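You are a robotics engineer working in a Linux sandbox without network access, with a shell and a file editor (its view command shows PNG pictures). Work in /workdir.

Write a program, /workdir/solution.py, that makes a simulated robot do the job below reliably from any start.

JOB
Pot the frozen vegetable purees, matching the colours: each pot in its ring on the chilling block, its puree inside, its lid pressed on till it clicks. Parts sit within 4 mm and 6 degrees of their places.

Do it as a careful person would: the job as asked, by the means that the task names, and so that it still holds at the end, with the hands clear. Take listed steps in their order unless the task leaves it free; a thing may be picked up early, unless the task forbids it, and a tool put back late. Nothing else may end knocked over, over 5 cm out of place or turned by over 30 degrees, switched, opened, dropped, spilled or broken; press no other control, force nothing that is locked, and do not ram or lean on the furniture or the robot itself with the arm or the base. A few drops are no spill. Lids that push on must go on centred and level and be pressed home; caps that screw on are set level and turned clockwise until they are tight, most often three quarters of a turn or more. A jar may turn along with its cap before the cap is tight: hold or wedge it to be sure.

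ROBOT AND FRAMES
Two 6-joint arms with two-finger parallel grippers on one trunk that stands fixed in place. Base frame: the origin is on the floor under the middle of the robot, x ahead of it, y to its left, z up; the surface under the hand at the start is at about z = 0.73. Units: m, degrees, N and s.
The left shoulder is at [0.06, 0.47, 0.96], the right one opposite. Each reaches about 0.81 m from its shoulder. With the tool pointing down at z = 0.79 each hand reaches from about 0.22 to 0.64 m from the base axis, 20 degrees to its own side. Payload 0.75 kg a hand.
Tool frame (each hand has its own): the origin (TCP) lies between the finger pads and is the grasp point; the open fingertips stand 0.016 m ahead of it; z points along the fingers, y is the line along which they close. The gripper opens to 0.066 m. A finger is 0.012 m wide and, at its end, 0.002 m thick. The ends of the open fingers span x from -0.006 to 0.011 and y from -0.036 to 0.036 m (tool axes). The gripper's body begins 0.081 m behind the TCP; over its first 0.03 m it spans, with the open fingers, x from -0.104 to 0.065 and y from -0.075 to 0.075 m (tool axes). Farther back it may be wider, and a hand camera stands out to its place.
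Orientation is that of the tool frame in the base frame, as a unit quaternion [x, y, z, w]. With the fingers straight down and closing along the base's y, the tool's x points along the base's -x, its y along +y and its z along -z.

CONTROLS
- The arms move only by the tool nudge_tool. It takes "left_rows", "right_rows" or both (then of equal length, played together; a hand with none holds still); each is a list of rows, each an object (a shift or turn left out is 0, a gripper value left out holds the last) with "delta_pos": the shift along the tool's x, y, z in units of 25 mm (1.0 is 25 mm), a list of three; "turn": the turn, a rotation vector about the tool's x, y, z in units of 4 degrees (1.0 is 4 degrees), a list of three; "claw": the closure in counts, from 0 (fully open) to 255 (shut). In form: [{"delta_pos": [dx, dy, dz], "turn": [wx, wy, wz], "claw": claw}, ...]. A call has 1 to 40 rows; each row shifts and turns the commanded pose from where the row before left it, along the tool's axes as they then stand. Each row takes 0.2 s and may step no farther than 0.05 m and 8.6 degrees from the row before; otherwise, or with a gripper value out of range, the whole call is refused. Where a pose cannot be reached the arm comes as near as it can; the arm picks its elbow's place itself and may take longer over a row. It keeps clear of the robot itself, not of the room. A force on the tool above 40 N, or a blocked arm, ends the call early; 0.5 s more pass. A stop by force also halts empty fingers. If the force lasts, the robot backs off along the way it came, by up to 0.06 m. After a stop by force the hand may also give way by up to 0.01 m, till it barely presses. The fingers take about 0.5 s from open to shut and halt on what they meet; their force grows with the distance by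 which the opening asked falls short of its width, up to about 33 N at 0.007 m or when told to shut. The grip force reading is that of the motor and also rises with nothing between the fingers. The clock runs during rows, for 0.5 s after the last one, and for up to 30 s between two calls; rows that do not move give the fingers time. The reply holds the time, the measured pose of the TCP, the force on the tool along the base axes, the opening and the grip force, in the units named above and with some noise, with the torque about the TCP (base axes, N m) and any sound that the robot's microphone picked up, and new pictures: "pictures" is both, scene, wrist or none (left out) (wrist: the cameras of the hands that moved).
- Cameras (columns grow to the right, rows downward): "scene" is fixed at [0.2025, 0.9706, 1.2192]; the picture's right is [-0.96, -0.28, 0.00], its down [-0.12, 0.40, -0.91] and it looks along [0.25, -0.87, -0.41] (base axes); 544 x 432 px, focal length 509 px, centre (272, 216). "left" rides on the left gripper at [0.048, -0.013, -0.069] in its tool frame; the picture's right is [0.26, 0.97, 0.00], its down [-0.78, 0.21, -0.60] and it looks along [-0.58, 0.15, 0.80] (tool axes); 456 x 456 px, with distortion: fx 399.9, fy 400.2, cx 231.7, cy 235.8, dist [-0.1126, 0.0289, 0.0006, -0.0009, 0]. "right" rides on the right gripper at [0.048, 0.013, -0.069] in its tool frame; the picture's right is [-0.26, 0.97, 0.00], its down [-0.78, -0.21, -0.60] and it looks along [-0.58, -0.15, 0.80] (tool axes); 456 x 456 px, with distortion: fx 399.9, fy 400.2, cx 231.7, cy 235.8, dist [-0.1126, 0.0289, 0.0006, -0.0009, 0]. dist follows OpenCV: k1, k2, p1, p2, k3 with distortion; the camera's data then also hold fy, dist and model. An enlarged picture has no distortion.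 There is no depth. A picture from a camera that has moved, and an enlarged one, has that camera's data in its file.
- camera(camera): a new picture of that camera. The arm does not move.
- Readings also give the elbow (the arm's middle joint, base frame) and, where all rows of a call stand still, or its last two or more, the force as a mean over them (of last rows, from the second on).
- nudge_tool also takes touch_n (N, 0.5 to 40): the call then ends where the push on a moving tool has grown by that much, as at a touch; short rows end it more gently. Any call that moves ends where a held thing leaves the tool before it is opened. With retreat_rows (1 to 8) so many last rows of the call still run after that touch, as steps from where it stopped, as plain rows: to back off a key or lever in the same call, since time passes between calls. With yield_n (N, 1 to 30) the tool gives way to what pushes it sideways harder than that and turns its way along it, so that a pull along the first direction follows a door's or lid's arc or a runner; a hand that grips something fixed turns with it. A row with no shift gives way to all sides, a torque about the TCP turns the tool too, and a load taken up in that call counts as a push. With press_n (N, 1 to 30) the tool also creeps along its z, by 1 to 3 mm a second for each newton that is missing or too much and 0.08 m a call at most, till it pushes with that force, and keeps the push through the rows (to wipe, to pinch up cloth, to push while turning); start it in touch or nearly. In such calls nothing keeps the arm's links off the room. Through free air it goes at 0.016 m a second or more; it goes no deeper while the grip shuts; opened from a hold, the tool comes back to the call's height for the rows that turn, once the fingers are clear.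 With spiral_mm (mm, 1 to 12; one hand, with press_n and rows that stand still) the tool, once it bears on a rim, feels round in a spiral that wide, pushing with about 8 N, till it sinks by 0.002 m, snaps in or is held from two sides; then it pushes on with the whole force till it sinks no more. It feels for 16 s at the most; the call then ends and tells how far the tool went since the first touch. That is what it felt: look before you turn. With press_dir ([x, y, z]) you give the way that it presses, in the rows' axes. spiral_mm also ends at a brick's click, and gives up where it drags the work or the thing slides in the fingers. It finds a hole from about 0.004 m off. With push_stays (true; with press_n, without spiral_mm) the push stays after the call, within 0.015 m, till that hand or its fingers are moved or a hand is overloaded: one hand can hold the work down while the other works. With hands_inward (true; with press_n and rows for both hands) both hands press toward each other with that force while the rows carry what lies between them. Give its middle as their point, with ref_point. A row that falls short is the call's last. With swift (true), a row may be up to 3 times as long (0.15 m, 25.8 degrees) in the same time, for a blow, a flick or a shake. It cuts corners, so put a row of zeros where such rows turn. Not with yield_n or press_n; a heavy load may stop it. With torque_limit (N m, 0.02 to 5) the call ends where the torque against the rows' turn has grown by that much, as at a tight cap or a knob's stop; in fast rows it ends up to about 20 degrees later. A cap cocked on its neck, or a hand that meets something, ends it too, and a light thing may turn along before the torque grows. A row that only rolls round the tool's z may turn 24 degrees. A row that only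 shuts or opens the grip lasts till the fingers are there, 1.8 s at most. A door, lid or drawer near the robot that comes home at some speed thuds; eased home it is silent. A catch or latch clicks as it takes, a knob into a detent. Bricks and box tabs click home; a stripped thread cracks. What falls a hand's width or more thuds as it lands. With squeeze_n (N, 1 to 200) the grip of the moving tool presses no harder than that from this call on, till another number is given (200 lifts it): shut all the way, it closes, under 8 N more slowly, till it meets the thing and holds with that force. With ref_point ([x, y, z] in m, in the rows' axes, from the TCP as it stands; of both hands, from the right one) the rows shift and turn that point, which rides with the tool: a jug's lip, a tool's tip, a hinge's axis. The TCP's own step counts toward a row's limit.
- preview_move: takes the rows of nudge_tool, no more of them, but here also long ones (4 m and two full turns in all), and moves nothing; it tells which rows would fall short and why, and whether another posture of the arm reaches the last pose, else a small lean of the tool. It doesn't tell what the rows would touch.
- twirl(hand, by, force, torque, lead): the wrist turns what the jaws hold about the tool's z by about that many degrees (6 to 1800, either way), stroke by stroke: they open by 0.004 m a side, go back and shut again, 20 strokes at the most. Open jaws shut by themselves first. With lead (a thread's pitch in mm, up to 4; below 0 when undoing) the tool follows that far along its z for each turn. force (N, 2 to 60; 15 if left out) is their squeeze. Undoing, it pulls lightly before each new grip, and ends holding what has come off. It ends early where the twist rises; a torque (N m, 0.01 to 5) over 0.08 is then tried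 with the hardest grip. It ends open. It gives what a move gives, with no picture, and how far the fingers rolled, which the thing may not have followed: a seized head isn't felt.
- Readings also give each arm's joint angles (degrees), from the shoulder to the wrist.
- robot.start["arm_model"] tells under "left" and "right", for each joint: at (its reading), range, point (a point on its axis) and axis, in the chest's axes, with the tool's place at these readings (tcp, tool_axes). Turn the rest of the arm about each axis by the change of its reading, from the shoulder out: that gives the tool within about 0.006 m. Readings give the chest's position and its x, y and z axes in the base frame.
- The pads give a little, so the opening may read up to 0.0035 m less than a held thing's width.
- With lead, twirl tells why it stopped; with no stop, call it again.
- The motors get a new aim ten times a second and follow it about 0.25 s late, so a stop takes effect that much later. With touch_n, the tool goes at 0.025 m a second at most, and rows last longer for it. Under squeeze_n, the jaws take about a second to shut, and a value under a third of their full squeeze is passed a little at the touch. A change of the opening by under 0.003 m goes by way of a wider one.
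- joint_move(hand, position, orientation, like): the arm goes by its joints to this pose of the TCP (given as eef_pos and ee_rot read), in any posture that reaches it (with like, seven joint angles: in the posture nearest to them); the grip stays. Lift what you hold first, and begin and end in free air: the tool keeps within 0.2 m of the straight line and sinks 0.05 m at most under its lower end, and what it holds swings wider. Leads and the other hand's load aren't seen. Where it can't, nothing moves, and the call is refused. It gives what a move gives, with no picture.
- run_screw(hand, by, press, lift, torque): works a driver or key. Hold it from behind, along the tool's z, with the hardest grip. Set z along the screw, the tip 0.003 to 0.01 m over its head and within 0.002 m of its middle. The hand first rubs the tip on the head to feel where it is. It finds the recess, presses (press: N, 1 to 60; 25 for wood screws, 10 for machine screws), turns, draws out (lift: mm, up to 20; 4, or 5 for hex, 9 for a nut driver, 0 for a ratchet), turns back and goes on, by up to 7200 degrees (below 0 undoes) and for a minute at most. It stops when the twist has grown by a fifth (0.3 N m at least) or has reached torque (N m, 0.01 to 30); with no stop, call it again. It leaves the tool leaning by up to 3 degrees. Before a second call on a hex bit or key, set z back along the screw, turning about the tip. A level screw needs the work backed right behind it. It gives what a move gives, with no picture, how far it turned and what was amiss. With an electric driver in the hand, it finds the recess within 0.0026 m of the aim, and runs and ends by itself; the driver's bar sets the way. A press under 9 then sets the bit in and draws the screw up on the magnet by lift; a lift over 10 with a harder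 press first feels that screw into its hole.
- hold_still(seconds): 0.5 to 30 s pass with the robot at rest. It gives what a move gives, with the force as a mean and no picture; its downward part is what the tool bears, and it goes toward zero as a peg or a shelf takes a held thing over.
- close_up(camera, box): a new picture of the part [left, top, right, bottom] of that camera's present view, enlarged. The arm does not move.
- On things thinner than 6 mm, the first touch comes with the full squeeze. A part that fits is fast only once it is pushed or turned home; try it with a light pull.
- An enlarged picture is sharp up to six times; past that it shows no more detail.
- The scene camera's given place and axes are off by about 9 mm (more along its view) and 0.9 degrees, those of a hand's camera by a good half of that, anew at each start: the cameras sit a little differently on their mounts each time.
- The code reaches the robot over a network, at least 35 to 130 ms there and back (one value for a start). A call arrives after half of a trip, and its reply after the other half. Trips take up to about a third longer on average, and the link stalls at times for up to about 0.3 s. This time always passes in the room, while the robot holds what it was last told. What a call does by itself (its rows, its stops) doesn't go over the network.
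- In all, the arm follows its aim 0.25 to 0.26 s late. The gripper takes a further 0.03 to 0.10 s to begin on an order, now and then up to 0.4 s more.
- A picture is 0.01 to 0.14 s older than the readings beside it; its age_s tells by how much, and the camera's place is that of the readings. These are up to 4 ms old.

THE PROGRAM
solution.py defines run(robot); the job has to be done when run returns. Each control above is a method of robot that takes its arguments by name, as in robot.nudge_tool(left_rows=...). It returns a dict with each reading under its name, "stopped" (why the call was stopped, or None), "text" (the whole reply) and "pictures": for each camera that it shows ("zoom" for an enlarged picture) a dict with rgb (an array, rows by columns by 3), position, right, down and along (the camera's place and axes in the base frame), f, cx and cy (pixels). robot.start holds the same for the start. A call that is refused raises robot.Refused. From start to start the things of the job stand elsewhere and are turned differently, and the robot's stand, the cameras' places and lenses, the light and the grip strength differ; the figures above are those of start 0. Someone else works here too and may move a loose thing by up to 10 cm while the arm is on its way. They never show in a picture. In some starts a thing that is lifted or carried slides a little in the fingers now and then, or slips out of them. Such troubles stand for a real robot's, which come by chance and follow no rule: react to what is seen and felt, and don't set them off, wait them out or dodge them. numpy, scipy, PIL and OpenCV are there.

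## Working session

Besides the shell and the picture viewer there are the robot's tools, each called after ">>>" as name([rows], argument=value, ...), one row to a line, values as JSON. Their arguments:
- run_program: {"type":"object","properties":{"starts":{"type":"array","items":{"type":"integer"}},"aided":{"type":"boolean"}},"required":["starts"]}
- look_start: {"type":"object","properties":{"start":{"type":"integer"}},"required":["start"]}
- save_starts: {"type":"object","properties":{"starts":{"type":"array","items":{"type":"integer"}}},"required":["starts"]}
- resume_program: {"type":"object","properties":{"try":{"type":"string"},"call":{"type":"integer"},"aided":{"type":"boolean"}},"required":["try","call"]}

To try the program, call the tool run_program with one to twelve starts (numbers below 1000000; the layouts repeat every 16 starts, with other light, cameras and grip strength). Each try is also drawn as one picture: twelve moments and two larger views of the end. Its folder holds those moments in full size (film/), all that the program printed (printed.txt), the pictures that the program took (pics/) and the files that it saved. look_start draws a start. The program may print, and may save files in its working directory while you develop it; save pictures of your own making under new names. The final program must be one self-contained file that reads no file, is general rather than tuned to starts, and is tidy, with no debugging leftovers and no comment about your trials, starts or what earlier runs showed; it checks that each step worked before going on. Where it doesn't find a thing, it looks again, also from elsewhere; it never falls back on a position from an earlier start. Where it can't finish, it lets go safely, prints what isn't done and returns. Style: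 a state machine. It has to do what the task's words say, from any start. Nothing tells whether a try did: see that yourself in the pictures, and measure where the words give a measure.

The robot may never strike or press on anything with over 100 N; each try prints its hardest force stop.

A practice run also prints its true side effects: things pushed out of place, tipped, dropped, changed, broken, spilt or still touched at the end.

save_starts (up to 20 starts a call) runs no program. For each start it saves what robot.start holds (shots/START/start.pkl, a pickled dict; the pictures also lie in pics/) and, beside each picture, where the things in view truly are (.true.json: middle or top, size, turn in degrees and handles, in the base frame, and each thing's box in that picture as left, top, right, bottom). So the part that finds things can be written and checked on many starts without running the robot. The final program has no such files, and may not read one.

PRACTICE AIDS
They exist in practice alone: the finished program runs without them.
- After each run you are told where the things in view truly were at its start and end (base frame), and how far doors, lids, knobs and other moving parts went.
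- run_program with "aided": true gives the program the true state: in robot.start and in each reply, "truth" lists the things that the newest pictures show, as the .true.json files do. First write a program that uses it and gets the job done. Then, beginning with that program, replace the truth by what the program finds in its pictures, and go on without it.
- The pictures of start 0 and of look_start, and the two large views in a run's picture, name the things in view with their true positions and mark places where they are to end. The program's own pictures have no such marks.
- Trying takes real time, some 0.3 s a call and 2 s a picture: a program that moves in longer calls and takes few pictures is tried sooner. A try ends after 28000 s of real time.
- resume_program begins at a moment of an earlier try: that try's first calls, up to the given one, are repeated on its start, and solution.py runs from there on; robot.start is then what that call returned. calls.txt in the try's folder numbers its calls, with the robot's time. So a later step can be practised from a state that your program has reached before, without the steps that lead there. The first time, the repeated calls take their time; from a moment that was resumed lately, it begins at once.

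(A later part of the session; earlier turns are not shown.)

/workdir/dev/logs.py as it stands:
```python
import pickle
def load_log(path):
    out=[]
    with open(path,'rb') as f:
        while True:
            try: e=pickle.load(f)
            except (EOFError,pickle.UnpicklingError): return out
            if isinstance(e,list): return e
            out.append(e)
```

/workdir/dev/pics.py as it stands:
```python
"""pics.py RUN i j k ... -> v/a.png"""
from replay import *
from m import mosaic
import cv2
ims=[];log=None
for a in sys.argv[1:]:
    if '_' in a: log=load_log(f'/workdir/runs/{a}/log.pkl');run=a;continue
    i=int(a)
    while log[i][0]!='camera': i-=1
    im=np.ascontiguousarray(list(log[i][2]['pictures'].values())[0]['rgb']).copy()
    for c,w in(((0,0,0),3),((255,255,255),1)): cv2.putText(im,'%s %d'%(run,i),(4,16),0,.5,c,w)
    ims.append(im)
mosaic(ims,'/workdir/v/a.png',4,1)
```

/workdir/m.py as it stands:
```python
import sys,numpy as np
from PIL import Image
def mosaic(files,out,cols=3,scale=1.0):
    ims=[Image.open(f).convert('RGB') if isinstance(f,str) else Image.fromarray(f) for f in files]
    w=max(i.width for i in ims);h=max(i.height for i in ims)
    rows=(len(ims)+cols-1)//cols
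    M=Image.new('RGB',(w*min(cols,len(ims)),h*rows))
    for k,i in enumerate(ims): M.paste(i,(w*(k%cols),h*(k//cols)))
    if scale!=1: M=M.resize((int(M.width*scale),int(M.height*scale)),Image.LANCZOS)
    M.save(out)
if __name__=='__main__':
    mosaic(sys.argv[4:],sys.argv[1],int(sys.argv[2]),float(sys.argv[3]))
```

```bash
cd /workdir; cat src/d_hand.py
```

```text
# ---------------------------------------------------------------- one arm

class Trouble(Exception):
    """A step did not work out; the job looks at the scene again before it goes on."""


def reading_of(reply, side):
    return np.array(reply[f"{side}_eef_pos"], float), Rotation.from_quat(reply[f"{side}_ee_rot"]).as_matrix()


def camera_pose(picture):
    axes = np.column_stack([picture["right"], picture["down"], picture["along"]])
    return np.array(picture["position"], float), Rotation.from_matrix(axes).as_matrix()


def claw_for(opening):
    return int(np.clip(round(255 * (1 - opening / FULL_OPENING)), 0, 255))


class Hand:
    """One arm with its gripper and camera. Poses going in and out are true poses.

    Friction lets each joint rest anywhere in a band around its command. The hand keeps track of the
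    command and of both ends of each band, and leads every joint by the end it is moving toward.
    """
    ROW_SHIFT, ROW_TURN = 0.045, 8.0 * DEG
    LEARNING = np.array([0.2, 0.6, 0.4, 0.0, 0.0, 0.0])
    SHOULDER_STOP = 69.8 * DEG
    DRAW_IN = np.array([0.0, -1.0, 2.1, 0.0, -1.1, 0.0])  # eases the shoulder off its stop, keeping the hand's height
    TAKE_UP = np.array([0.6, 0.35, 0.0, 0.15, 0.15, 0.0]) * DEG  # the most friction that one inch takes up
    COMPLIANCE = np.array([0.3, 0.3, 0.33, 0.5, 0.35, 0.5])  # degrees a joint gives for each N m
    STUCK_BELOW = np.array([0.025, 0.025, 0.04, 0.2, 0.1, 0.3]) * DEG

    def __init__(self, robot, side, calibration):
        self.robot, self.side, self.calibration = robot, side, calibration
        self.outward = 1.0 if side == "left" else -1.0
        self.reply = robot.start
        picture = robot.start["pictures"][side]
        self.lens = Lens(picture)
        (position, tool), (eye, axes) = self.reading, camera_pose(picture)
        self.mount = self.given_mount = tool.T @ (eye - position), tool.T @ axes
        self.command = self.reading
        self.adrift = False   # the command is known only roughly, as after a stop
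        self.band_shift = np.zeros((2, 6))
        self.clicked = False  # heard during its moves in the present step

    @property
    def reading(self):
        return reading_of(self.reply, self.side)

    @property
    def pose(self):
        return self.calibration.true_pose(self.side, self.reading)

    @property
    def joints(self):
        return inverse(self.side, self.reading)

    @property
    def opening(self):
        return float(self.reply[f"{self.side}_opening"])

    def joints_for(self, pose, rounds=3):
        return inverse(self.side, self.calibration.reading_for(self.side, pose, rounds))

    def miss(self, pose, point=FINGER_CORNER):
        """How far a point that rides with the tool is from where this pose would put it."""
        position, tool = self.pose
        return position + tool @ point - pose[0] - pose[1] @ point

    def band(self, q):
        """Joint angle minus command, for joints that are rising (first row) and falling (second row)."""
        reach = flat_distance(forward(self.side, q)[0], SHOULDERS[self.side])
        return np.array([[-0.28, 0.9 * reach, 0.0, -0.25, -0.1, -0.4],
                         [0.28, 3.3 * reach, 1.1, 0.25, 0.3, 0.4]]) * DEG + self.band_shift

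    def picture(self):
        """A new picture, with the hand's reading and opening."""
        return self.robot.camera(camera=self.side)["pictures"][self.side]["rgb"], self.reading, self.opening

    def view(self, picture):
        rgb, reading, opening = picture
        return View(rgb, self.lens, self.mount, self.side, reading, self.calibration.true_pose(self.side, reading), opening)

    def look(self):
        return self.view(self.picture())

    def close_up(self, view, points):
        """An enlarged view of the part of the present one in which these points lie."""
        pixels = view.pixels(points) - Lens.MARGIN
        box = np.clip([*pixels.min(0), *pixels.max(0)], 0, min(view.rgb.shape[:2]) - 2 * Lens.MARGIN)
        picture = self.robot.close_up(camera=self.side, box=box.astype(int).tolist())["pictures"]["zoom"]
        return View(picture["rgb"], Lens(picture), self.mount, self.side, view.reading, view.pose, view.opening)

    def nudge(self, rows, **options):
        self.reply = self.robot.nudge_tool(**{f"{self.side}_rows": rows}, **options)
        self.clicked |= "snap" in str(self.reply.get("heard"))
        if self.reply["stopped"]:
            self.command, self.adrift = self.reading, True
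            raise Trouble(self.reply["stopped"])

    def send(self, rows):
        for first in range(0, len(rows), 40):
            self.nudge(rows[first:first + 40])

    def rows_through(self, commands):
        rows = []
        for q in commands:
            position, tool = forward(self.side, q)
            shift, turn = position - self.command[0], rotation_vector(self.command[1].T @ tool)
            count = int(max(np.linalg.norm(shift) / self.ROW_SHIFT, np.linalg.norm(turn) / self.ROW_TURN)) + 1
            for k in range(count):
                axes = self.command[1] @ rotation(turn * k / count)
                rows.append({"delta_pos": (axes.T @ shift / count / 0.025).tolist(),
                             "turn": (turn / count / (4 * DEG)).tolist()})
            self.command = position, tool
        return rows

    def follow(self, path, opening=None, learn=True):
        """Takes the joints through a list of angles, leading each by its friction."""
        reached, command = self.joints, inverse(self.side, self.command)
        heading, run = np.zeros(6), np.zeros(6)
        commands = []
        for q in path:
            q = q + max(q[1] - self.SHOULDER_STOP, 0) * self.DRAW_IN
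            moves = np.abs(q - reached) > self.STUCK_BELOW
            now = np.where(moves, np.sign(q - reached), heading)
            run = np.where(now == heading, run, 0) + moves * np.abs(q - reached)
            heading, reached = now, np.where(moves, q, reached)
            rising, falling = self.band(q)
            command = np.where(moves, q - np.where(heading > 0, rising, falling), command)
            commands.append(command)
        rows = self.rows_through(commands) + [{}]
        if opening is not None:
            rows[0]["claw"] = claw_for(opening)
        self.send(rows)
        if learn:
            q = self.joints
            lag, band = q - command, self.band(q)
            for end, direction in enumerate((1, -1)):
                slid = (heading == direction) & (run > 0.5 * DEG)
                self.band_shift[end] += self.LEARNING * slid * np.clip(lag - band[end], -DEG, DEG)

    def swing_path(self, goal, bow):
        """Joint angles that swing the hand about the shoulder, drawn in by `bow` on the way and never dipping."""
        def spread_out(q):
            _, points, (tcp, _) = chain(self.side, q)
            wrist = points[3] - SHOULDERS[self.side]
            return np.array([q[0], np.hypot(wrist[0], wrist[1]), wrist[2], q[3], q[1] + q[2] + q[4], q[5], tcp[2]])

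        def gather(t):
            waist, out, up, roll, pitch, turn, tcp_z = a + (b - a) * t
            out = max(out - 2 * bow * np.sqrt(max(t * (1 - t), 0)), min(out, 0.2))
            for _ in range(2):
                shoulder, elbow = arm_angles(out, up)
                q = np.array([waist, shoulder, elbow, roll, max(pitch - shoulder - elbow, least_pitch), turn])
                up += tcp_z - forward(self.side, q)[0][2]
            return q

        a, b, least_pitch = spread_out(self.joints), spread_out(goal), min(self.joints[4], goal[4])
        count = int(np.max(np.abs(b - a) / [3.5 * DEG, 0.03, 0.03, 6 * DEG, 5 * DEG, 6 * DEG, 0.03]) + bow / 0.02) + 3
        return [gather(t) for t in eased(count)]

    def travel(self, pose, opening=None):
        """A long move through free air that keeps the arm and its load off the instruction card and the wall."""
        def room(q):
            pose = forward(self.side, q)
            hull = hull_at(pose)
            return min(card_distance(hull).min(), card_distance(pose[0]) - 0.035, wall_distance(hull).min() + 0.015,
                       wall_distance(elbow_at(self.side, q)) - ELBOW_ROOM + 0.03)

        if self.adrift:
            self.jump(raised(self.pose, 0.01))
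        goal = self.joints_for(pose)
        enough = min(0.03, room(self.joints), room(goal)) - 0.003
        paths = [self.swing_path(goal, bow) for bow in (0.0, 0.03, 0.06, 0.09, 0.12)]
        self.follow(max(paths, key=lambda path: min(enough, *map(room, path))), opening)
        if np.linalg.norm(self.miss(pose)) > 0.03:
            raise Trouble("the arm fell short")

    def glide(self, pose, step=0.015, opening=None, learn=True):
        """A straight move, by about `step` a row."""
        start, end = self.reading, self.calibration.reading_for(self.side, pose)
        shift, turn = end[0] - start[0], rotation_vector(end[1] @ start[1].T)
        count = int(max(np.linalg.norm(shift) / step, np.linalg.norm(turn) / (4 * DEG))) + 2
        path = [inverse(self.side, (start[0] + t * shift, rotation(t * turn) @ start[1])) for t in eased(count)]
        self.follow(path, opening, learn)

    def inch(self, miss):
        """Takes back a small miss with the joints that unsettle the arm least; it can sink, but not rise."""
        q, command = self.joints, inverse(self.side, self.command)
        sinks = miss[2] > 0.002
        share = np.array([1.0, sinks, 0.0, 0.5, 1.5, 0.0])
        turn = -0.8 * share * (np.linalg.pinv(jacobian(self.side, q)[:2 + sinks] * share, 0.03) @ miss[:2 + sinks])
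        way, size = np.sign(turn) * (np.abs(turn) > self.STUCK_BELOW / 2), np.abs(turn)
        wanted = way * (q + turn - np.where(way > 0, *self.band(q)) - command)
        self.send(self.rows_through([command + way * np.clip(wanted, 0.6 * size, size + self.TAKE_UP)]) + [{}])

    def line_up(self, pose, tolerance, point=FINGER_CORNER, leeway=0.0035):
        """Brings a point that rides with the tool over its place, and within `leeway` of its height."""
        for step in range(20):
            miss = self.miss(pose, point)
            if np.linalg.norm(miss[:2]) < tolerance * (1 + max(step - 7, 0) / 12) and abs(miss[2]) < leeway:
                note("  steps", step)
                return
            if miss[2] < -leeway or miss[2] > 0.012 or np.linalg.norm(miss[:2]) > 0.006 or step % 8 == 7:
                self.glide(raised(pose, leeway), 0.012)
            else:
                self.inch(miss)
        raise Trouble("the hand would not line up")

    def lower(self, pose, point=FINGER_CORNER, tries=4, step=0.014):
        """Goes gently down to a pose that something may keep it from; returns how far above it the hand stays."""
        if self.miss(pose, point)[2] > 0.016:
            self.glide(raised(pose, 0.002), 0.008, learn=False)
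        for _ in range(tries):
            miss = self.miss(pose, point)
            if miss[2] < 0.0025 and np.linalg.norm(miss[:2]) < 0.0035:
                break
            self.inch(np.r_[miss[:2], min(miss[2], step)])
        return self.miss(pose, point)[2]

    def push(self, forces):
        """Presses down with one force after another until something clicks, and backs off.

        The soft arm would slide along what it presses, so it goes in and out along the line on which it gives.
        """
        levers = jacobian(self.side, self.joints)[:3]
        back = unit(levers @ (self.COMPLIANCE * levers[2])) @ self.pose[1]
        for force in forces:
            if not self.clicked:
                self.nudge([{}] * 15, press_n=force, press_dir=(-back).tolist())
                note("pushed", force, self.clicked, self.reply[f"{self.side}_force"], self.joints / DEG)
        self.nudge([{"delta_pos": (0.35 * back).tolist()}] * 8)
        self.command, self.adrift = self.reading, True

    def ease_off(self):
        """Stops leaning on whatever the hand touches."""
        q = self.joints
        self.send(self.rows_through([q - self.band(q).mean(axis=0)]) + [{}])

    def jump(self, pose):
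        """A move by the robot's own joint motion, after which the command is known exactly."""
        reading = self.calibration.reading_for(self.side, pose)
        q = inverse(self.side, reading) / DEG
        like = [-self.outward * q[0], q[1], 0.0, q[2], -self.outward * q[3], q[4], -self.outward * q[5]]
        self.reply = self.robot.joint_move(hand=self.side, position=reading[0].tolist(), like=[float(a) for a in like],
                                           orientation=Rotation.from_matrix(reading[1]).as_quat().tolist())
        self.command, self.adrift = reading, False
        self.band_shift[:] = 0

    def set_fingers(self, opening):
        self.send([{"claw": claw_for(opening)}, {}])

    def grips(self, shape):
        return abs(self.opening - (2 * shape.radius - 0.0015)) < 0.005


def eased(count):
    """Shares of a move done after each of `count` rows, with a gentle start and end."""
    t = np.arange(1, count + 1) / count
    return t - 0.7 * np.sin(2 * np.pi * t) / (2 * np.pi)
```

```bash
cd /workdir/dev; python3 pics.py 033_start98 269 273 284 286 291 295 404 406; python3 - <<'E'
from replay import *
log=load_log('/workdir/runs/033_start98/log.pkl')
for i in range(276,292):
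    n,k,r=log[i]
    if n!='camera': print(i,n,r['right_eef_pos'],r['right_force'],r['right_opening'],r['right_grasp_force'],r.get('heard'),r['stopped'])
for i,(n,k,r) in enumerate(log):
    if isinstance(r,dict) and r.get('heard') and i<450: print(i,r['heard'])
E
```

```text
276 nudge_tool [0.5902, 0.004, 0.8059] [8.1, 5.8, -3.3] 0.037 33.1 None None
277 nudge_tool [0.592, 0.0061, 0.8079] [3.8, 0.9, 0.1] 0.037 33.1 None None
278 nudge_tool [0.5895, 0.0052, 0.7974] [4.0, 1.6, -0.1] 0.037 33.0 None None
279 nudge_tool [0.5904, 0.0055, 0.7965] [-1.0, -0.9, 1.5] 0.037 33.1 None None
280 nudge_tool [0.5879, 0.0026, 0.7895] [-9.2, -8.2, 2.1] 0.037 32.8 None None
281 nudge_tool [0.5892, 0.003, 0.7901] [-5.2, -3.3, 0.2] 0.0414 0.1 None None
282 nudge_tool [0.5892, 0.0015, 0.8504] [-0.4, 0.1, -3.0] 0.0414 0.1 None None
283 nudge_tool [0.5833, -0.0344, 0.8749] [10.2, 7.9, -2.3] 0.0414 0.2 None None
285 nudge_tool [0.5829, -0.0327, 0.8758] [-8.3, -5.2, 0.3] 0.0414 0.1 None None
287 nudge_tool [0.5821, -0.0336, 0.8848] [1.1, 0.0, -4.1] 0.0414 0.0 None None
288 joint_move [0.579, -0.0367, 0.8805] [-6.2, -4.1, 0.1] 0.0414 0.1 None None
289 nudge_tool [0.5632, -0.0328, 0.8699] [-4.2, -4.6, -1.0] 0.0414 0.1 None None
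290 nudge_tool [0.5597, -0.0205, 0.8692] [-2.2, -2.5, 1.1] 0.0414 0.1 None None
348 thud, thud
```

View /workdir/v/a.png

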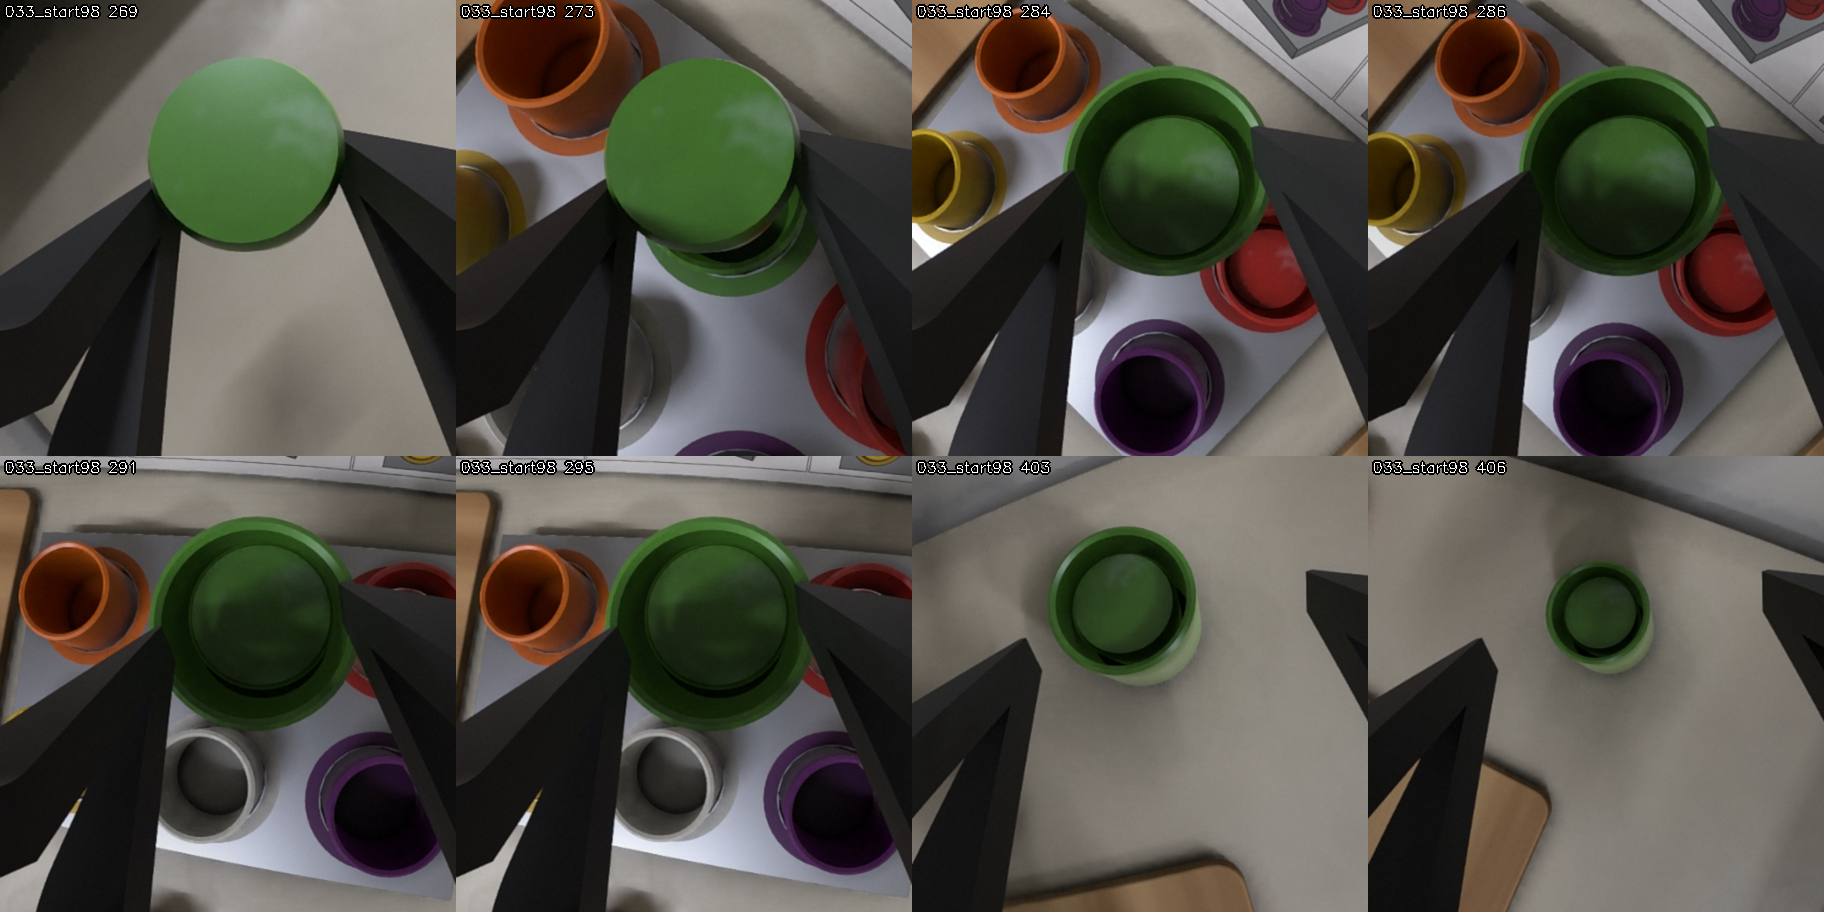

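```bash
cd /workdir; cat src/a_base.py
```

```text
"""Pots six frozen purees: each pot in its ring, its puree inside, its lid pressed on.

The hands work leaning outward with their cameras on top, so that each camera looks down between
its fingers. Every part is found and measured as a solid of revolution fitted to picture edges.
A part that no single arm can both fetch and deliver is set down between the arms and taken anew.
Units are metres and radians; poses are (position, rotation matrix) pairs in the base frame.
"""
from collections import Counter, defaultdict
from contextlib import suppress
from copy import copy
from dataclasses import dataclass, field, replace
from enum import Enum, auto
from functools import cache
from itertools import pairwise, product

import cv2
import numpy as np
from scipy.optimize import linear_sum_assignment
from scipy.spatial.transform import Rotation

DEG = np.pi / 180
UP = np.array([0.0, 0.0, 1.0])

# ---------------------------------------------------------------- the work

TABLE_Z = 0.730
BOARD_Z = 0.739
BOARDS = [(np.array([0.533, y]), np.array([0.142, 0.140])) for y in (0.305, -0.305)]  # middle and half size
WALL_Y = -0.632
CARD_FOOT_X, CARD_HALF_WIDTH, CARD_LEAN = 0.683, 0.215, 27 * DEG
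BLOCK_Z = 0.750
BLOCK_HALF = np.array([0.125, 0.085])
RING_CENTRES = np.array([[x, y, 0.0] for y in (0.0421, -0.0421) for x in (0.0823, 0.0, -0.0823)])
RING_OUTER, RING_INNER = 0.0345, 0.0276
COLOURS = ("red", "green", "orange", "purple", "white", "yellow")  # in the instruction card's order
HUES = {"red": 0.0, "orange": 23.0, "yellow": 47.0, "green": 100.0, "purple": 288.0}


@dataclass(frozen=True)
class Shape:
    """A solid of revolution; heights on it count from its underside."""
    name: str
    radius: float
    height: float
    profile: tuple      # (radius, height) of the circles whose hull it is, from the bottom up
    marks: tuple        # (radius, height) of the circles that show on its ends
    cavity: tuple       # its radius and the heights of its mouth and its floor, if there is one
    grip_height: float  # where the lowest corner of the fingertips goes
    entry_z: float      # z of its underside where it enters its seat,
    seat_z: float       # and where it then rests


POT = Shape("pot", 0.0255, 0.044, ((0.0229, 0.0), (0.0255, 0.0027), (0.0255, 0.0428), (0.0245, 0.044)),
            marks=(), cavity=(0.02235, 0.044, 0.003), grip_height=0.028, entry_z=0.750, seat_z=0.736)
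PUREE = Shape("puree", 0.0195, 0.031, ((0.0164, 0.0), (0.0187, 0.003), (0.0195, 0.028), (0.0181, 0.031)),
              marks=((0.0181, 0.031),), cavity=(), grip_height=0.016, entry_z=0.780, seat_z=0.739)
LID = Shape("lid", 0.0287, 0.0155, ((0.0287, 0.0), (0.0287, 0.013), (0.027, 0.0155)),
            marks=((0.0194, 0.0155), (0.0210, 0.0155)), cavity=(0.0258, 0.0, 0.012),
            grip_height=0.003, entry_z=0.783, seat_z=0.769)
SHAPES = (POT, PUREE, LID)
FILLED_POT = replace(POT, marks=((0.02235, 0.044),), cavity=())
ENLARGED_PUREE = replace(PUREE, marks=((0.0164, 0.0), (0.0181, 0.031)))  # its ends differ little but in these edges
RIM_Z = POT.seat_z + POT.height
CLOSED_Z = 0.7835  # of the top of a lid that has clicked
LID_DIP, LID_SHORT = 8 * DEG, 0.004  # a lid comes down with its near edge low and short of the pot, to hook it on

# ---------------------------------------------------------------- the robot

SHOULDERS = {"left": np.array([0.06, 0.47, 0.96]), "right": np.array([0.06, -0.47, 0.96])}
UPPER_ARM, FOREARM, HAND_LENGTH, ELBOW_BEND = 0.3059, 0.300, 0.1998, 11.31 * DEG
FULL_OPENING = 0.066
# The edge of one finger as its camera sees it, in tool axes, with y counted from the pad.
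FINGER_EDGE = np.array([[0.0144, 0.0171, -0.0189], [0.0075, 0.0016, 0.016], [0.0075, 0.0, 0.016],
                        [-0.0025, 0.0, 0.016], [-0.0185, 0.0044, -0.0289]])
FINGER_ROOT = np.array([[x, y, -0.050] for x in (0.028, -0.027) for y in (0.007, 0.028)])
FINGER_CORNER = np.array([-0.0025, 0.0, 0.016])
PAD = np.array([0.0025, 0.0, 0.009])
# Points on the open hand, in tool axes, each with the room it needs around it.
HAND_HULL = np.array([[x, side * y, z, room] for side in (1, -1) for xs, ys, z, room in (
    ((-0.005, 0.008), (0.035,), 0.016, 0.001),              # fingertips
    ((-0.012, 0.012), (0.036, 0.044), -0.006, 0.003),       # fingers
    ((-0.019, 0.015), (0.038, 0.051), -0.028, 0.003),
    ((-0.028, 0.028), (0.040, 0.061), -0.050, 0.005),
    ((-0.024, 0.033), (0.015, 0.045, 0.076), -0.075, 0.008),  # rail
    ((-0.104, -0.08, -0.055), (0.007, 0.022), -0.097, 0.010),  # housing
    ((-0.114,), (0.007, 0.022), -0.122, 0.010),
    ((0.066,), (0.022,), -0.075, 0.010),                    # camera
    ((-0.045, 0.045), (0.035,), -0.200, 0.010),             # wrist
) for x in xs for y in ys])
ELBOW_ROOM = 0.092
PLATFORM_X, PLATFORM_Z = 0.19, 0.85


# ---------------------------------------------------------------- geometry

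def unit(v):
    return v / np.linalg.norm(v, axis=-1, keepdims=True)


def rotation(vector):
    return cv2.Rodrigues(np.array(vector, float))[0]


def rotation_vector(matrix):
    return Rotation.from_matrix(matrix).as_rotvec()


def about_y(a):
    c, s = np.cos(a), np.sin(a)
    return np.array([[c, 0, s], [0, 1, 0], [-s, 0, c]])


def about_z(a):
    c, s = np.cos(a), np.sin(a)
    return np.array([[c, -s, 0], [s, c, 0], [0, 0, 1]])


def cross(a, b):
    return np.array([a[1] * b[2] - a[2] * b[1], a[2] * b[0] - a[0] * b[2], a[0] * b[1] - a[1] * b[0]])


def angle_between(a, b):
    return np.arctan2(np.linalg.norm(cross(a, b)), np.dot(a, b))


def swing(a, b):
    """The shortest rotation that takes direction a to direction b."""
    normal = cross(a, b) + [1e-12, 0, 0]
    return rotation(unit(normal) * angle_between(a, b))


def circle(radius, height=0.0, count=72):
    a = np.linspace(0, 2 * np.pi, count, endpoint=False)
    return np.column_stack([radius * np.cos(a), radius * np.sin(a), np.full(count, height)])


def flat_distance(a, b):
    return float(np.hypot(a[0] - b[0], a[1] - b[1]))


def raised(pose, rise, direction=UP):
    return pose[0] + rise * direction, pose[1]


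def leaning(heading, lean):
    """Tool axes for fingers that point down and, by `lean`, toward `heading`, with the camera on top."""
    return about_z(heading) @ about_y(-lean) @ np.diag([1.0, -1.0, -1.0])


def box_distance(points, middle, half):
    """How far points lie outside a level rectangle; below zero inside it."""
    beyond = np.abs(points[..., :2] - middle) - half
    return np.linalg.norm(np.maximum(beyond, 0), axis=-1) + np.minimum(beyond.max(axis=-1), 0)


def ground_under(place):
    return BOARD_Z if min(box_distance(place, *board) for board in BOARDS) < 0 else TABLE_Z


def card_distance(points):
    """How far points lie in front of the instruction card, or beside it."""
    ahead = CARD_FOOT_X + (points[..., 2] - TABLE_Z) * np.tan(CARD_LEAN) - points[..., 0]
    return np.maximum(ahead * np.cos(CARD_LEAN), np.abs(points[..., 1]) - CARD_HALF_WIDTH)


def wall_distance(points):
    return points[..., 1] - WALL_Y


def hull_at(pose):
    return HAND_HULL[:, :3] @ pose[1].T + pose[0]


# ---------------------------------------------------------------- kinematics

def bearing(side, point):
    offset = point - SHOULDERS[side]
    return np.arctan2(offset[1], offset[0])


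def elbow_at(side, q):
    out = np.sin(q[1] + ELBOW_BEND)
    return SHOULDERS[side] + UPPER_ARM * np.array([out * np.cos(q[0]), out * np.sin(q[0]), np.cos(q[1] + ELBOW_BEND)])


def chain(side, q):
    """The six joint axes, a point on each, and the tool's pose, at joint angles q."""
    waist = about_z(q[0])
    shoulder, elbow = SHOULDERS[side], elbow_at(side, q)
    forearm = waist @ about_y(q[1] + q[2])
    wrist = elbow + forearm[:, 2] * FOREARM
    rolled = forearm @ about_z(q[3])
    tool = rolled @ about_y(q[4]) @ about_z(q[5])
    axes = np.array([UP, waist[:, 1], waist[:, 1], forearm[:, 2], rolled[:, 1], tool[:, 2]])
    return axes, np.array([shoulder, shoulder, elbow, wrist, wrist, wrist]), (wrist + HAND_LENGTH * tool[:, 2], tool)


def forward(side, q):
    return chain(side, q)[2]


def jacobian(side, q):
    axes, points, (tcp, _) = chain(side, q)
    return np.vstack([np.cross(axes, tcp - points).T, axes.T])


def arm_angles(out, up):
    """Shoulder and elbow angles that put the wrist so far out from and above the shoulder."""
    bend = np.arccos(np.clip((out ** 2 + up ** 2 - UPPER_ARM ** 2 - FOREARM ** 2) / (2 * UPPER_ARM * FOREARM), -1, 1))
    rise = np.arctan2(out, up) - np.arctan2(FOREARM * np.sin(bend), UPPER_ARM + FOREARM * np.cos(bend))
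    return rise - ELBOW_BEND, bend + ELBOW_BEND


def inverse(side, pose):
    """Joint angles for a pose; beyond reach, the arm is stretched toward it."""
    position, tool = pose
    wrist = position - HAND_LENGTH * tool[:, 2] - SHOULDERS[side]
    waist = np.arctan2(wrist[1], wrist[0])
    shoulder, elbow = arm_angles(np.hypot(wrist[0], wrist[1]), wrist[2])
    m = (about_z(waist) @ about_y(shoulder + elbow)).T @ tool
    return np.array([waist, shoulder, elbow, np.arctan2(m[1, 2], m[0, 2]),
                     np.arccos(np.clip(m[2, 2], -1, 1)), np.arctan2(m[2, 1], -m[2, 0])])


class Calibration:
    """Running estimate of where the block stands and of how both arms' readings differ from the truth.

    Each arm's error is linear in joint offsets, joint sag, and offsets of its hand and its base.
    """
    TERMS = 22
    UNMODELLED = np.diag(np.r_[[0.0004] * 3, [0.15 * DEG] * 3, [1e-6] * 3] ** 2)

    def __init__(self):
        self.forget()

    def forget(self):
        self.state = np.zeros(2 * self.TERMS + 3)
        self.spread = np.eye(len(self.state))

    @property
    def block(self):
        return self.state[-3:]

    def release_block(self, guess):
        """Forgets the block's place and starts again from a rough (x, y, yaw)."""
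        self.state[-3:] = guess
        self.spread[-3:], self.spread[:, -3:] = 0, 0
        self.spread[-3:, -3:] = np.diag([0.03 ** 2, 0.03 ** 2, (10 * DEG) ** 2])

    def loosen_block(self, shift):
        """Allows for the block having been nudged by about this much."""
        self.spread[-3:, -3:] += np.diag([shift, shift, shift / 0.17]) ** 2

    def sensitivity(self, side, reading):
        """The map from the state to the hand's shift, the hand's turn and the block's place."""
        position, tool = reading
        joints = jacobian(side, inverse(side, reading))
        eye, zero = np.eye(3), np.zeros((3, 3))
        terms = np.hstack([joints * [0.012, 0.012, 0.012, 0.035, 0.035, 0.035], (joints * joints[2])[:, 1:5] * 0.02,
                           np.vstack([tool * 0.002, zero]), np.vstack([zero, tool * 0.015]),
                           np.vstack([eye * 0.003, zero]),
                           np.vstack([np.cross(eye, position - SHOULDERS[side]).T, eye]) * 0.006])
        matrix = np.zeros((9, len(self.state)))
        first = 0 if side == "left" else self.TERMS
        matrix[:6, first:first + self.TERMS] = terms
        matrix[6:, -3:] = eye
        return matrix

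    def expect(self, side, reading):
        matrix = self.sensitivity(side, reading)
        return matrix @ self.state, matrix @ self.spread @ matrix.T + self.UNMODELLED

    def absorb(self, side, reading, fitted, fitted_spread):
        """Takes in a picture's fit that began from `expect`."""
        expected, spread = self.expect(side, reading)
        gain = np.linalg.solve(spread, self.sensitivity(side, reading) @ self.spread).T
        self.state = self.state + gain @ (fitted - expected)
        self.spread = self.spread - gain @ (spread - fitted_spread) @ gain.T

    def true_pose(self, side, reading):
        error = self.sensitivity(side, reading) @ self.state
        return reading[0] + error[:3], rotation(error[3:6]) @ reading[1]

    def reading_for(self, side, pose, rounds=3):
        reading = pose
        for _ in range(rounds):
            error = self.sensitivity(side, reading) @ self.state
            reading = pose[0] - error[:3], rotation(-error[3:6]) @ pose[1]
        return reading
```

```bash
cd /workdir; cat src/c_scene.py
```

```text
# ---------------------------------------------------------------- the parts

@dataclass(eq=False)
class Part:
    shape: Shape
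    middle: np.ndarray
    axis: np.ndarray = field(default_factory=UP.copy)
    colour: str = ""

    @property
    def name(self):
        return f"{self.colour} {self.shape.name}"

    @property
    def foot(self):
        return self.middle - self.axis * self.shape.height / 2

    @property
    def top(self):
        return self.middle + self.axis * self.shape.height / 2

    @property
    def bottom(self):
        """z of its lowest point."""
        return min(self.foot[2], self.top[2]) - self.shape.radius * np.sin(self.tilt)

    @property
    def tilt(self):
        return angle_between(self.axis, UP)

    @property
    def fallen(self):
        """Whether it is on its side or upside down."""
        return self.axis[2] < 0.7

    @property
    def lies(self):
        return abs(self.axis[2]) < 0.7

    @property
    def upward(self):
        """The way from which a hand comes to it."""
        return UP if self.lies else self.axis * np.sign(self.axis[2])

    @property
    def face(self):
        """The middle of its upper end or, the more it lies on its side, its own middle."""
        return self.middle + self.axis * self.axis[2] * self.shape.height / 2

    @property
    def pinch(self):
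        """Where a fallen part is taken: on its axis, near the end that is up or is to be."""
        return self.middle + 0.22 * self.shape.height * (self.axis if self.lies else self.upward)

    def shifted(self, shift):
        return replace(self, middle=self.middle + shift)

    def tipped(self, axis):
        """The part with another axis and its face where it is."""
        return replace(self, axis=axis, middle=self.face - axis * axis[2] * self.shape.height / 2)

    def turned(self, axis):
        """The part with another axis and its foot where it is."""
        return replace(self, axis=axis, middle=self.foot + axis * self.shape.height / 2)

    def settled(self):
        """The part standing level, unless it leans as much as a board's edge would make it."""
        level = UP * np.sign(self.axis[2])
        least = 0.75 * np.arcsin((BOARD_Z - TABLE_Z) / (2 * self.shape.radius))
        return self.tipped(level) if angle_between(self.axis, level) < least else self

    def points(self, local):
        return local @ swing(UP, self.axis).T + self.foot

    def body(self, margin=0.0):
        radius = self.shape.radius + margin
        return self.points(np.vstack([circle(radius, -margin, 24), circle(radius, self.shape.height + margin, 24)]))

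    def moved(self, pose):
        """The part as a frame with this pose carries it."""
        return replace(self, middle=pose[0] + pose[1] @ self.middle, axis=pose[1] @ self.axis)

    def relative_to(self, pose):
        return self.moved((-pose[1].T @ pose[0], pose[1].T))


def joined(pieces):
    return tuple(np.vstack(part) for part in zip(*pieces))


def shape_curves(shape, eye):
    """A shape's outline, its marks and the edges of its cavity, as seen from a place in its own frame."""
    distance, azimuth = np.hypot(eye[0], eye[1]), np.arctan2(eye[1], eye[0])
    corners = np.array([(0.0, 0.0), *shape.profile, (0.0, shape.profile[-1][1])])
    normals = np.diff(corners, axis=0)[:, ::-1] * [1, -1]

    def facing(points, radius):
        """Which of the shape's surfaces face the eye, at the azimuth of each point."""
        out = points[:, :2] @ eye[:2] / radius
        return (out[:, None] - corners[:-1, 0]) * normals[:, 0] + (eye[2] - corners[:-1, 1]) * normals[:, 1] > 0

    def arc(radius, height, keep):
        points, tangents = round_curve(radius, height)
        kept = keep(points)
        return points[kept], tangents[kept]

    pieces = [arc(radius, height, lambda points: np.diff(facing(points, radius))[:, k])
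              for k, (radius, height) in enumerate(shape.profile)]
    (low_radius, low), (high_radius, high) = max(pairwise(shape.profile), key=lambda ends: ends[1][1] - ends[0][1])
    flared = low_radius + (high_radius - low_radius) * (eye[2] - low) / (high - low)  # its side, drawn out to the eye's height
    if distance > flared:
        steepness = distance / np.linalg.norm(eye)
        for sign in (1, -1):
            out = about_z(azimuth + sign * np.arccos(flared / distance))[:, 0]
            pieces.append(polyline([out * low_radius + UP * low, out * high_radius + UP * high], 0.002 / steepness))
    curves = {"outline": joined(pieces)}
    above, below = eye[2] > shape.height + 0.08 * distance, eye[2] < -0.08 * distance
    marks = [(radius, height) for radius, height in shape.marks if (above if height else below)]
    if marks:
        curves["mark"] = joined(round_curve(*mark, 0.002 * len(marks)) for mark in marks)
        if shape is PUREE:  # the edge of its top stands out only against its near side
            curves["mark"] = arc(*shape.marks[0], lambda points: points[:, :2] @ eye[:2] > 0.25 * shape.radius * eye[2])
    if shape.cavity:
        radius, mouth, floor = shape.cavity
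        if above if mouth else below:
            share = (mouth - floor) / (eye[2] - floor)
            curves["mouth"] = round_curve(radius, mouth)
            curves["floor"] = arc(radius, floor, lambda points: np.linalg.norm(
                (points + share * (eye - points))[:, :2], axis=1) < radius - 0.0015)
    return {name: curve for name, curve in curves.items() if len(curve[0]) > 12}


@dataclass
class Sighting:
    part: Part
    fit: Fit
    costs: np.ndarray = None  # how badly each of COLOURS suits it

    @property
    def quality(self):
        """How convincingly the shape shows in the picture, from 0 to 1."""
        support, seen = self.fit.support, self.fit.seen
        return float(np.mean([support[name] for name in support if seen[name] > 0.3] or [0.0])
                     * min(1.0, 0.4 + seen["outline"]))


FINE_REACHES = (0.002, 0.0015, 0.001, 0.001, 0.0007)


def fit_part(view, guess, tilt_spread, reaches=FINE_REACHES):
    """The part near `guess` that best explains a picture."""
    frame = swing(UP, guess.axis)

    def part_at(values):
        return frame @ rotation([values[3], values[4], 0.0]), guess.middle + values[:3]

    def placement(_, values):
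        turn, middle = part_at(values)
        return view.axes.T @ turn, view.axes.T @ (middle - turn[:, 2] * guess.shape.height / 2 - view.eye)

    scale = view.lens.matrix[0, 0] / np.linalg.norm(guess.face - view.eye)
    spread = np.diag(np.array([0.006] * 3 + [tilt_spread] * 2) ** 2)
    fit = fit_edges([view], lambda _, turn, shift: shape_curves(guess.shape, -turn.T @ shift), placement,
                    np.zeros(5), spread, [max(2, round(reach * scale)) for reach in reaches])
    turn, middle = part_at(fit.values)
    return Sighting(replace(guess, middle=middle, axis=turn[:, 2]), fit)


def tint(colours):
    """Hue in degrees and saturation of the more vivid of these pixels; glare and shade count little."""
    chroma = colours.max(1) - colours.min(1)
    vividness = chroma / (colours.max(1) + 25)
    mean = colours[vividness >= np.quantile(vividness, 0.6)].mean(0)
    hue, saturation, _ = cv2.cvtColor(mean.astype(np.float32)[None, None], cv2.COLOR_RGB2HSV)[0, 0]
    return float(hue), float(saturation)


def colour_costs(colours):
    """How badly each of COLOURS suits these pixels."""
    hue, saturation = tint(colours)
    costs = []
    for colour in COLOURS:
        if colour == "white":
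            warmth = 17 < hue < 60
            costs.append((max(saturation - 0.2 * warmth, 0) / 0.12) ** 2)
        else:
            miss = (hue - HUES[colour] + 180) % 360 - 180
            width, least = (30, 0.3) if colour in ("green", "purple") else (9, 0.55)
            costs.append((miss / width) ** 2 + (max(least - saturation, 0) / 0.15) ** 2)
    return np.minimum(costs, 25)


def skin(view, part):
    """Colours of the pixels that show the part's upper end and, if it lies or is a puree, whose top may glare, its side."""
    shape, eye = part.shape, (view.eye - part.foot) @ swing(UP, part.axis)
    radii = shape.radius * np.array([0.8, 0.94] if shape is POT else [0.3, 0.6, 0.8, 0.9])
    end = np.vstack([circle(radius, shape.height * (eye[2] > 0), 36) for radius in radii])
    side = np.vstack([circle(shape.radius, shape.height * share, 36) for share in (0.45, 0.6, 0.75)])
    side = side[side[:, :2] @ eye[:2] > 0.25 * shape.radius * np.linalg.norm(eye)]
    return view.colours(part.points(side if part.lies else np.vstack([end, side]) if shape is PUREE else end))


def has_colour(view, part):
    colours = skin(view, part)
    return len(colours) > 30 and colour_costs(colours)[COLOURS.index(part.colour)] < 6


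class Plan:
    """A picture redrawn as a level plane seen from above, for finding circles and parts."""
    PIXEL = 0.001

    def __init__(self, view, height, middle=None, reach=None):
        if middle is None:
            drop = view.eye[2] - height
            middle, reach = view.eye + view.axes[:, 2] * drop / max(-view.axes[2, 2], 0.5), min(0.04 + 0.75 * drop, 0.3)
        self.eye, self.height, self.corner = view.eye, height, middle[:2] - reach
        count = int(2 * reach / self.PIXEL)
        pixels = view.pixels(self.places(np.moveaxis(np.indices((count, count)), 0, -1)))
        self.shown = cv2.erode(view.shows(pixels).astype(np.float32), np.ones((5, 5)))
        image = cv2.GaussianBlur(sample(view.channels, pixels), (0, 0), 0.8)
        along_x, along_y = (cv2.Sobel(image, cv2.CV_32F, *order, scale=0.125) for order in ((0, 1), (1, 0)))
        weight = self.shown / ((along_x ** 2 + along_y ** 2).sum(2) + (1.5 * view.grain) ** 2)
        self.field = ((along_x + 1j * along_y) ** 2).sum(2) * weight  # each edge's normal, at twice its angle

    def places(self, cells):
        flat = self.corner + cells * self.PIXEL
        return np.concatenate([flat, np.full(flat.shape[:-1] + (1,), self.height)], axis=-1)

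    def cells(self, points):
        rays = points - self.eye
        return (self.eye[:2] + rays[..., :2] * (self.height - self.eye[2]) / rays[..., 2:] - self.corner) / self.PIXEL

    def circles(self, radius, width=0.001):
        """For each cell, how well edges follow a circle around it, from -1 to 1."""
        half = int((radius + 3 * width) / self.PIXEL)
        x, y = (np.indices((2 * half + 1,) * 2) - half) * self.PIXEL
        ring = np.exp(-0.5 * ((np.hypot(x, y) - radius) / width) ** 2).astype(np.float32)
        ring /= ring.sum()
        double = 2 * np.arctan2(y, x)
        match = sum(cv2.filter2D(part, -1, ring * wave(double).astype(np.float32), borderType=cv2.BORDER_CONSTANT)
                    for part, wave in ((self.field.real, np.cos), (self.field.imag, np.sin)))
        return match / np.maximum(cv2.filter2D(self.shown, -1, ring, borderType=cv2.BORDER_CONSTANT), 0.7)

    def peaks(self, score, least, apart):
        """The places where a score is highest, each with that score, best first."""
        crest = cv2.dilate(score, np.ones((2 * int(apart / self.PIXEL) + 1,) * 2))
        cells = np.argwhere((score >= crest) & (score > least))
        return sorted(zip(self.places(cells), score[tuple(cells.T)]), key=lambda peak: -peak[1])

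    def slide(self, part, within):
        """The part slid to where its curves follow edges best, and how many points' worth of them do."""
        frame = swing(UP, part.axis)
        points, tangents = (piece @ frame.T for piece in joined(shape_curves(part.shape, (self.eye - part.foot) @ frame).values()))
        cells = self.cells(part.foot + points)
        along = unit(self.cells(part.foot + points + 1e-5 * tangents) - cells + 1e-12) @ [1, -1j]
        span = int(within / self.PIXEL)
        shifts = np.argwhere(np.hypot(*np.indices((2 * span + 1,) * 2) - span) <= span) - span
        rows, columns = np.clip(cells.round().astype(int) + shifts[:, None], 0, len(self.field) - 1).transpose(2, 0, 1)
        score = -(self.field[rows, columns] @ along ** 2).real - 0.2 * len(points)
        return score.max(), part.shifted(np.r_[shifts[score.argmax()] * self.PIXEL, 0])


def tippings(part):
    """The part leaning in every direction, in steps that move its far end by about 5 mm."""
    fan = [circle(np.sin(tilt), np.cos(tilt), int(2 * np.pi * tilt * part.shape.height / 0.005) + 2)
           for tilt in (11 * DEG, 18 * DEG)]
    return [part.tipped(axis) for axis in np.vstack(fan) @ swing(UP, part.axis).T]


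def clearest(sightings):
    return max(sightings, key=lambda sighting: sighting.fit.evidence)


def find_part(view, guess, within, margin=None, least=0.5, retries=6):
    """The best sighting of a part whose face is within some distance of the guess's, if there is a fair one.

    The part keeps the guess's axis, unless a margin is given and another axis wins by that much evidence.
    """
    plan = Plan(view, guess.face[2], guess.face, within + 2.6 * guess.shape.radius)
    slid = plan.slide(guess, within)[1]
    best = fit_part(view, slid, 0.5 * DEG)
    if best.quality < 0.8:  # it may have caught on a shadow, or on the wrong side of a thin wall
        best = clearest([best, fit_part(view, slid, 0.5 * DEG, (0.005, 0.004, 0.003) + FINE_REACHES),
                         *(fit_part(view, slid.shifted(shift), 0.5 * DEG) for shift in circle(0.0025, count=retries))])
    if margin is not None:
        ranked = sorted((plan.slide(part, within) for part in tippings(guess)), key=lambda item: -item[0])
        tipped = clearest(fit_part(view, part, 6 * DEG) for part in (best.part, ranked[0][1], ranked[1][1]))
        if tipped.fit.evidence > best.fit.evidence + margin:
            best = tipped
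    return best if best.quality > least else None


def circle_support(view, place, radius):
    """The share of its length that shows, of the clearest level circle within 5 mm of a place."""
    plan = Plan(view, place[2], place, radius + 0.017)
    middles = [peak for peak, _ in plan.peaks(plan.circles(radius), 0.3, 0.002) if flat_distance(peak, place) < 0.005]
    fits = [fit_edges([view], lambda *_: {"circle": round_curve(radius, 0.0)},
                      lambda _, values: (view.axes.T, view.axes.T @ (values - view.eye)),
                      middle, np.eye(3) * 0.002 ** 2, (4, 3, 2, 2)) for middle in middles]
    note("  disc", [round(float(fit.support["circle"]), 2) for fit in fits])
    return max((fit.support["circle"] for fit in fits), default=0.0)


def spot_parts(view, ground_z, possible):
    """Everything in a picture that looks like a part standing or leaning at a `possible` place."""
    plan = Plan(view, ground_z + 0.03)
    scales = {shape: (view.eye[2] - plan.height) / (view.eye[2] - ground_z - shape.height) for shape in SHAPES}
    faces = [peak for shape in SHAPES for peak in plan.peaks(plan.circles(shape.radius * scales[shape], 0.0012), 0.65, 0.015)]
    sightings = []
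    for place, _ in sorted(faces, key=lambda peak: -peak[1]):
        guesses = [Part(shape, view.eye + (place - view.eye) / scales[shape] - UP * shape.height / 2, up * UP)
                   for shape, up in ((POT, 1), (POT, -1), (PUREE, 1), (LID, 1), (LID, -1))]
        if not possible(guesses[0].middle) or any(flat_distance(s.part.middle, guesses[1].middle) < 0.03 for s in sightings):
            continue
        found = [find_part(view, guess, 0.011, margin=3, least=0.55, retries=0) for guess in guesses]
        found = [s for s in found if s and s.fit.evidence > 24 and -0.022 < s.part.bottom - ground_z < 0.018]
        for sighting in found:
            colours = skin(view, sighting.part)
            if len(colours) > 30:
                sightings.append(replace(sighting, costs=colour_costs(colours)))
    return sightings


def find_fallen(view, like, ground_z):
    """The best sighting, in any attitude, of a part like this one that shows about where its face would."""
    def guess(axis):
        part = replace(like, axis=axis)
        part = part.shifted(UP * (ground_z - part.bottom))
        ray = like.face - view.eye
        return part.shifted(view.eye + ray * (part.face[2] - view.eye[2]) / ray[2] - part.face)

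    plan = Plan(view, like.face[2], like.face, 0.015 + 2.6 * like.shape.radius)
    lying = [max((plan.slide(guess(axis), 0.015) for axis in quarter), key=lambda item: item[0])[1]
             for quarter in np.split(circle(1.0, count=36), 4)]
    found = [find_part(view, part, 0.012, margin=0, least=0.6, retries=0) for part in (guess(UP), guess(-UP), *lying)]
    found = [s for s in found if s and s.fit.evidence > 24 and abs(s.part.bottom - ground_z) < 0.02 and has_colour(view, s.part)]
    return clearest(found) if found else None


def blobs(view, shape, colour, height):
    """Places at this height where something shows that has about a part's size and colour."""
    plan = Plan(view, height)
    for place, _ in plan.peaks(plan.circles(1.1 * shape.radius, 0.004), 0.22, 0.012):
        colours = view.colours(place + circle(0.008))
        if len(colours) > 30 and colour_costs(colours)[COLOURS.index(colour)] < 8:
            yield place


def way_round(view, part):
    """How strongly an enlarged picture speaks for the part as it is, and not with its ends swapped; 15 is convincing."""
    to_eye = unit(view.eye - part.middle)

    def sighting(axis):
        guess = Part(ENLARGED_PUREE if part.shape is PUREE else part.shape, part.middle, axis)
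        slid = [find_part(view, guess.shifted(nearer * to_eye), 0.004, least=-1, retries=3) for nearer in (-0.005, 0, 0.005)]
        return clearest(fit_part(view, each.part, 2 * DEG) for each in slid)

    if part.shape is not POT:
        return sighting(part.axis).fit.evidence - sighting(-part.axis).fit.evidence
    slant = to_eye @ part.axis
    facing = sighting(np.copysign(1, slant) * part.axis).part  # if that end is its mouth, it is dark inside
    rim, inside = (sample(view.rgb, view.pixels(facing.points(circle(radius, POT.height)))).sum(1) + 10
                   for radius in (0.0232, 0.018))
    return np.copysign(np.clip(5 * abs(slant) - 1, 0, 1), slant) * 100 * (np.log(np.median(rim / inside)) - 0.28)


def one_each(sightings):
    """Merges the sightings of each thing into the one that shows best, with the colour that all speak for."""
    groups = []
    for sighting in sorted(sightings, key=lambda s: -s.fit.evidence):
        group = next((g for g in groups if flat_distance(g[0].part.middle, sighting.part.middle) < 0.035), None)
        if group:
            group.append(sighting)
        else:
            groups.append([sighting])
    return [replace(group[0], costs=np.mean([s.costs for s in group if s.part.shape is group[0].part.shape], axis=0))
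            for group in groups]


# ---------------------------------------------------------------- the block

def on_block(block, points):
    return points @ about_z(block[2]).T + [block[0], block[1], BLOCK_Z]


def spot_block(view):
    """A rough (x, y, yaw) of the block in this picture, and how well its six rings show."""
    plan = Plan(view, BLOCK_Z)
    rings = cv2.dilate(plan.circles(RING_OUTER, 0.0015) + plan.circles(RING_INNER, 0.0015), np.ones((5, 5)))[::2, ::2]
    padded, count = np.pad(rings, 50), len(rings)
    best = (-np.inf, None)
    for yaw in np.arange(0, 180, 1.5) * DEG:
        cells = 50 + np.round(RING_CENTRES @ about_z(yaw).T / (2 * plan.PIXEL)).astype(int)
        total = sum(padded[i:i + count, j:j + count] for i, j, _ in cells) / 12
        if total.max() > best[0]:
            best = total.max(), np.r_[plan.places(2 * np.array(np.unravel_index(total.argmax(), total.shape)))[:2], yaw]
    return best[1], best[0]


def fit_block(view, expected, spread, reaches, start=None):
    """Fits the error of the hand's reading and the block's place, as Calibration orders them."""
    rings = [(points + centre, tangents) for centre in RING_CENTRES
             for points, tangents in (round_curve(RING_OUTER, 0.0, 0.0055), round_curve(RING_INNER, 0.0, 0.0055))]
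    curves = {"rings": joined(rings)}

    def placement(_, values):
        position, tool = view.reading[0] + values[:3], rotation(values[3:6]) @ view.reading[1]
        eye, axes = position + tool @ view.mount[0], tool @ view.mount[1]
        return axes.T @ about_z(values[8]), axes.T @ (on_block(values[6:], np.zeros(3)) - eye)

    return fit_edges([view], lambda *_: curves, placement, expected, spread, reaches, start)
```

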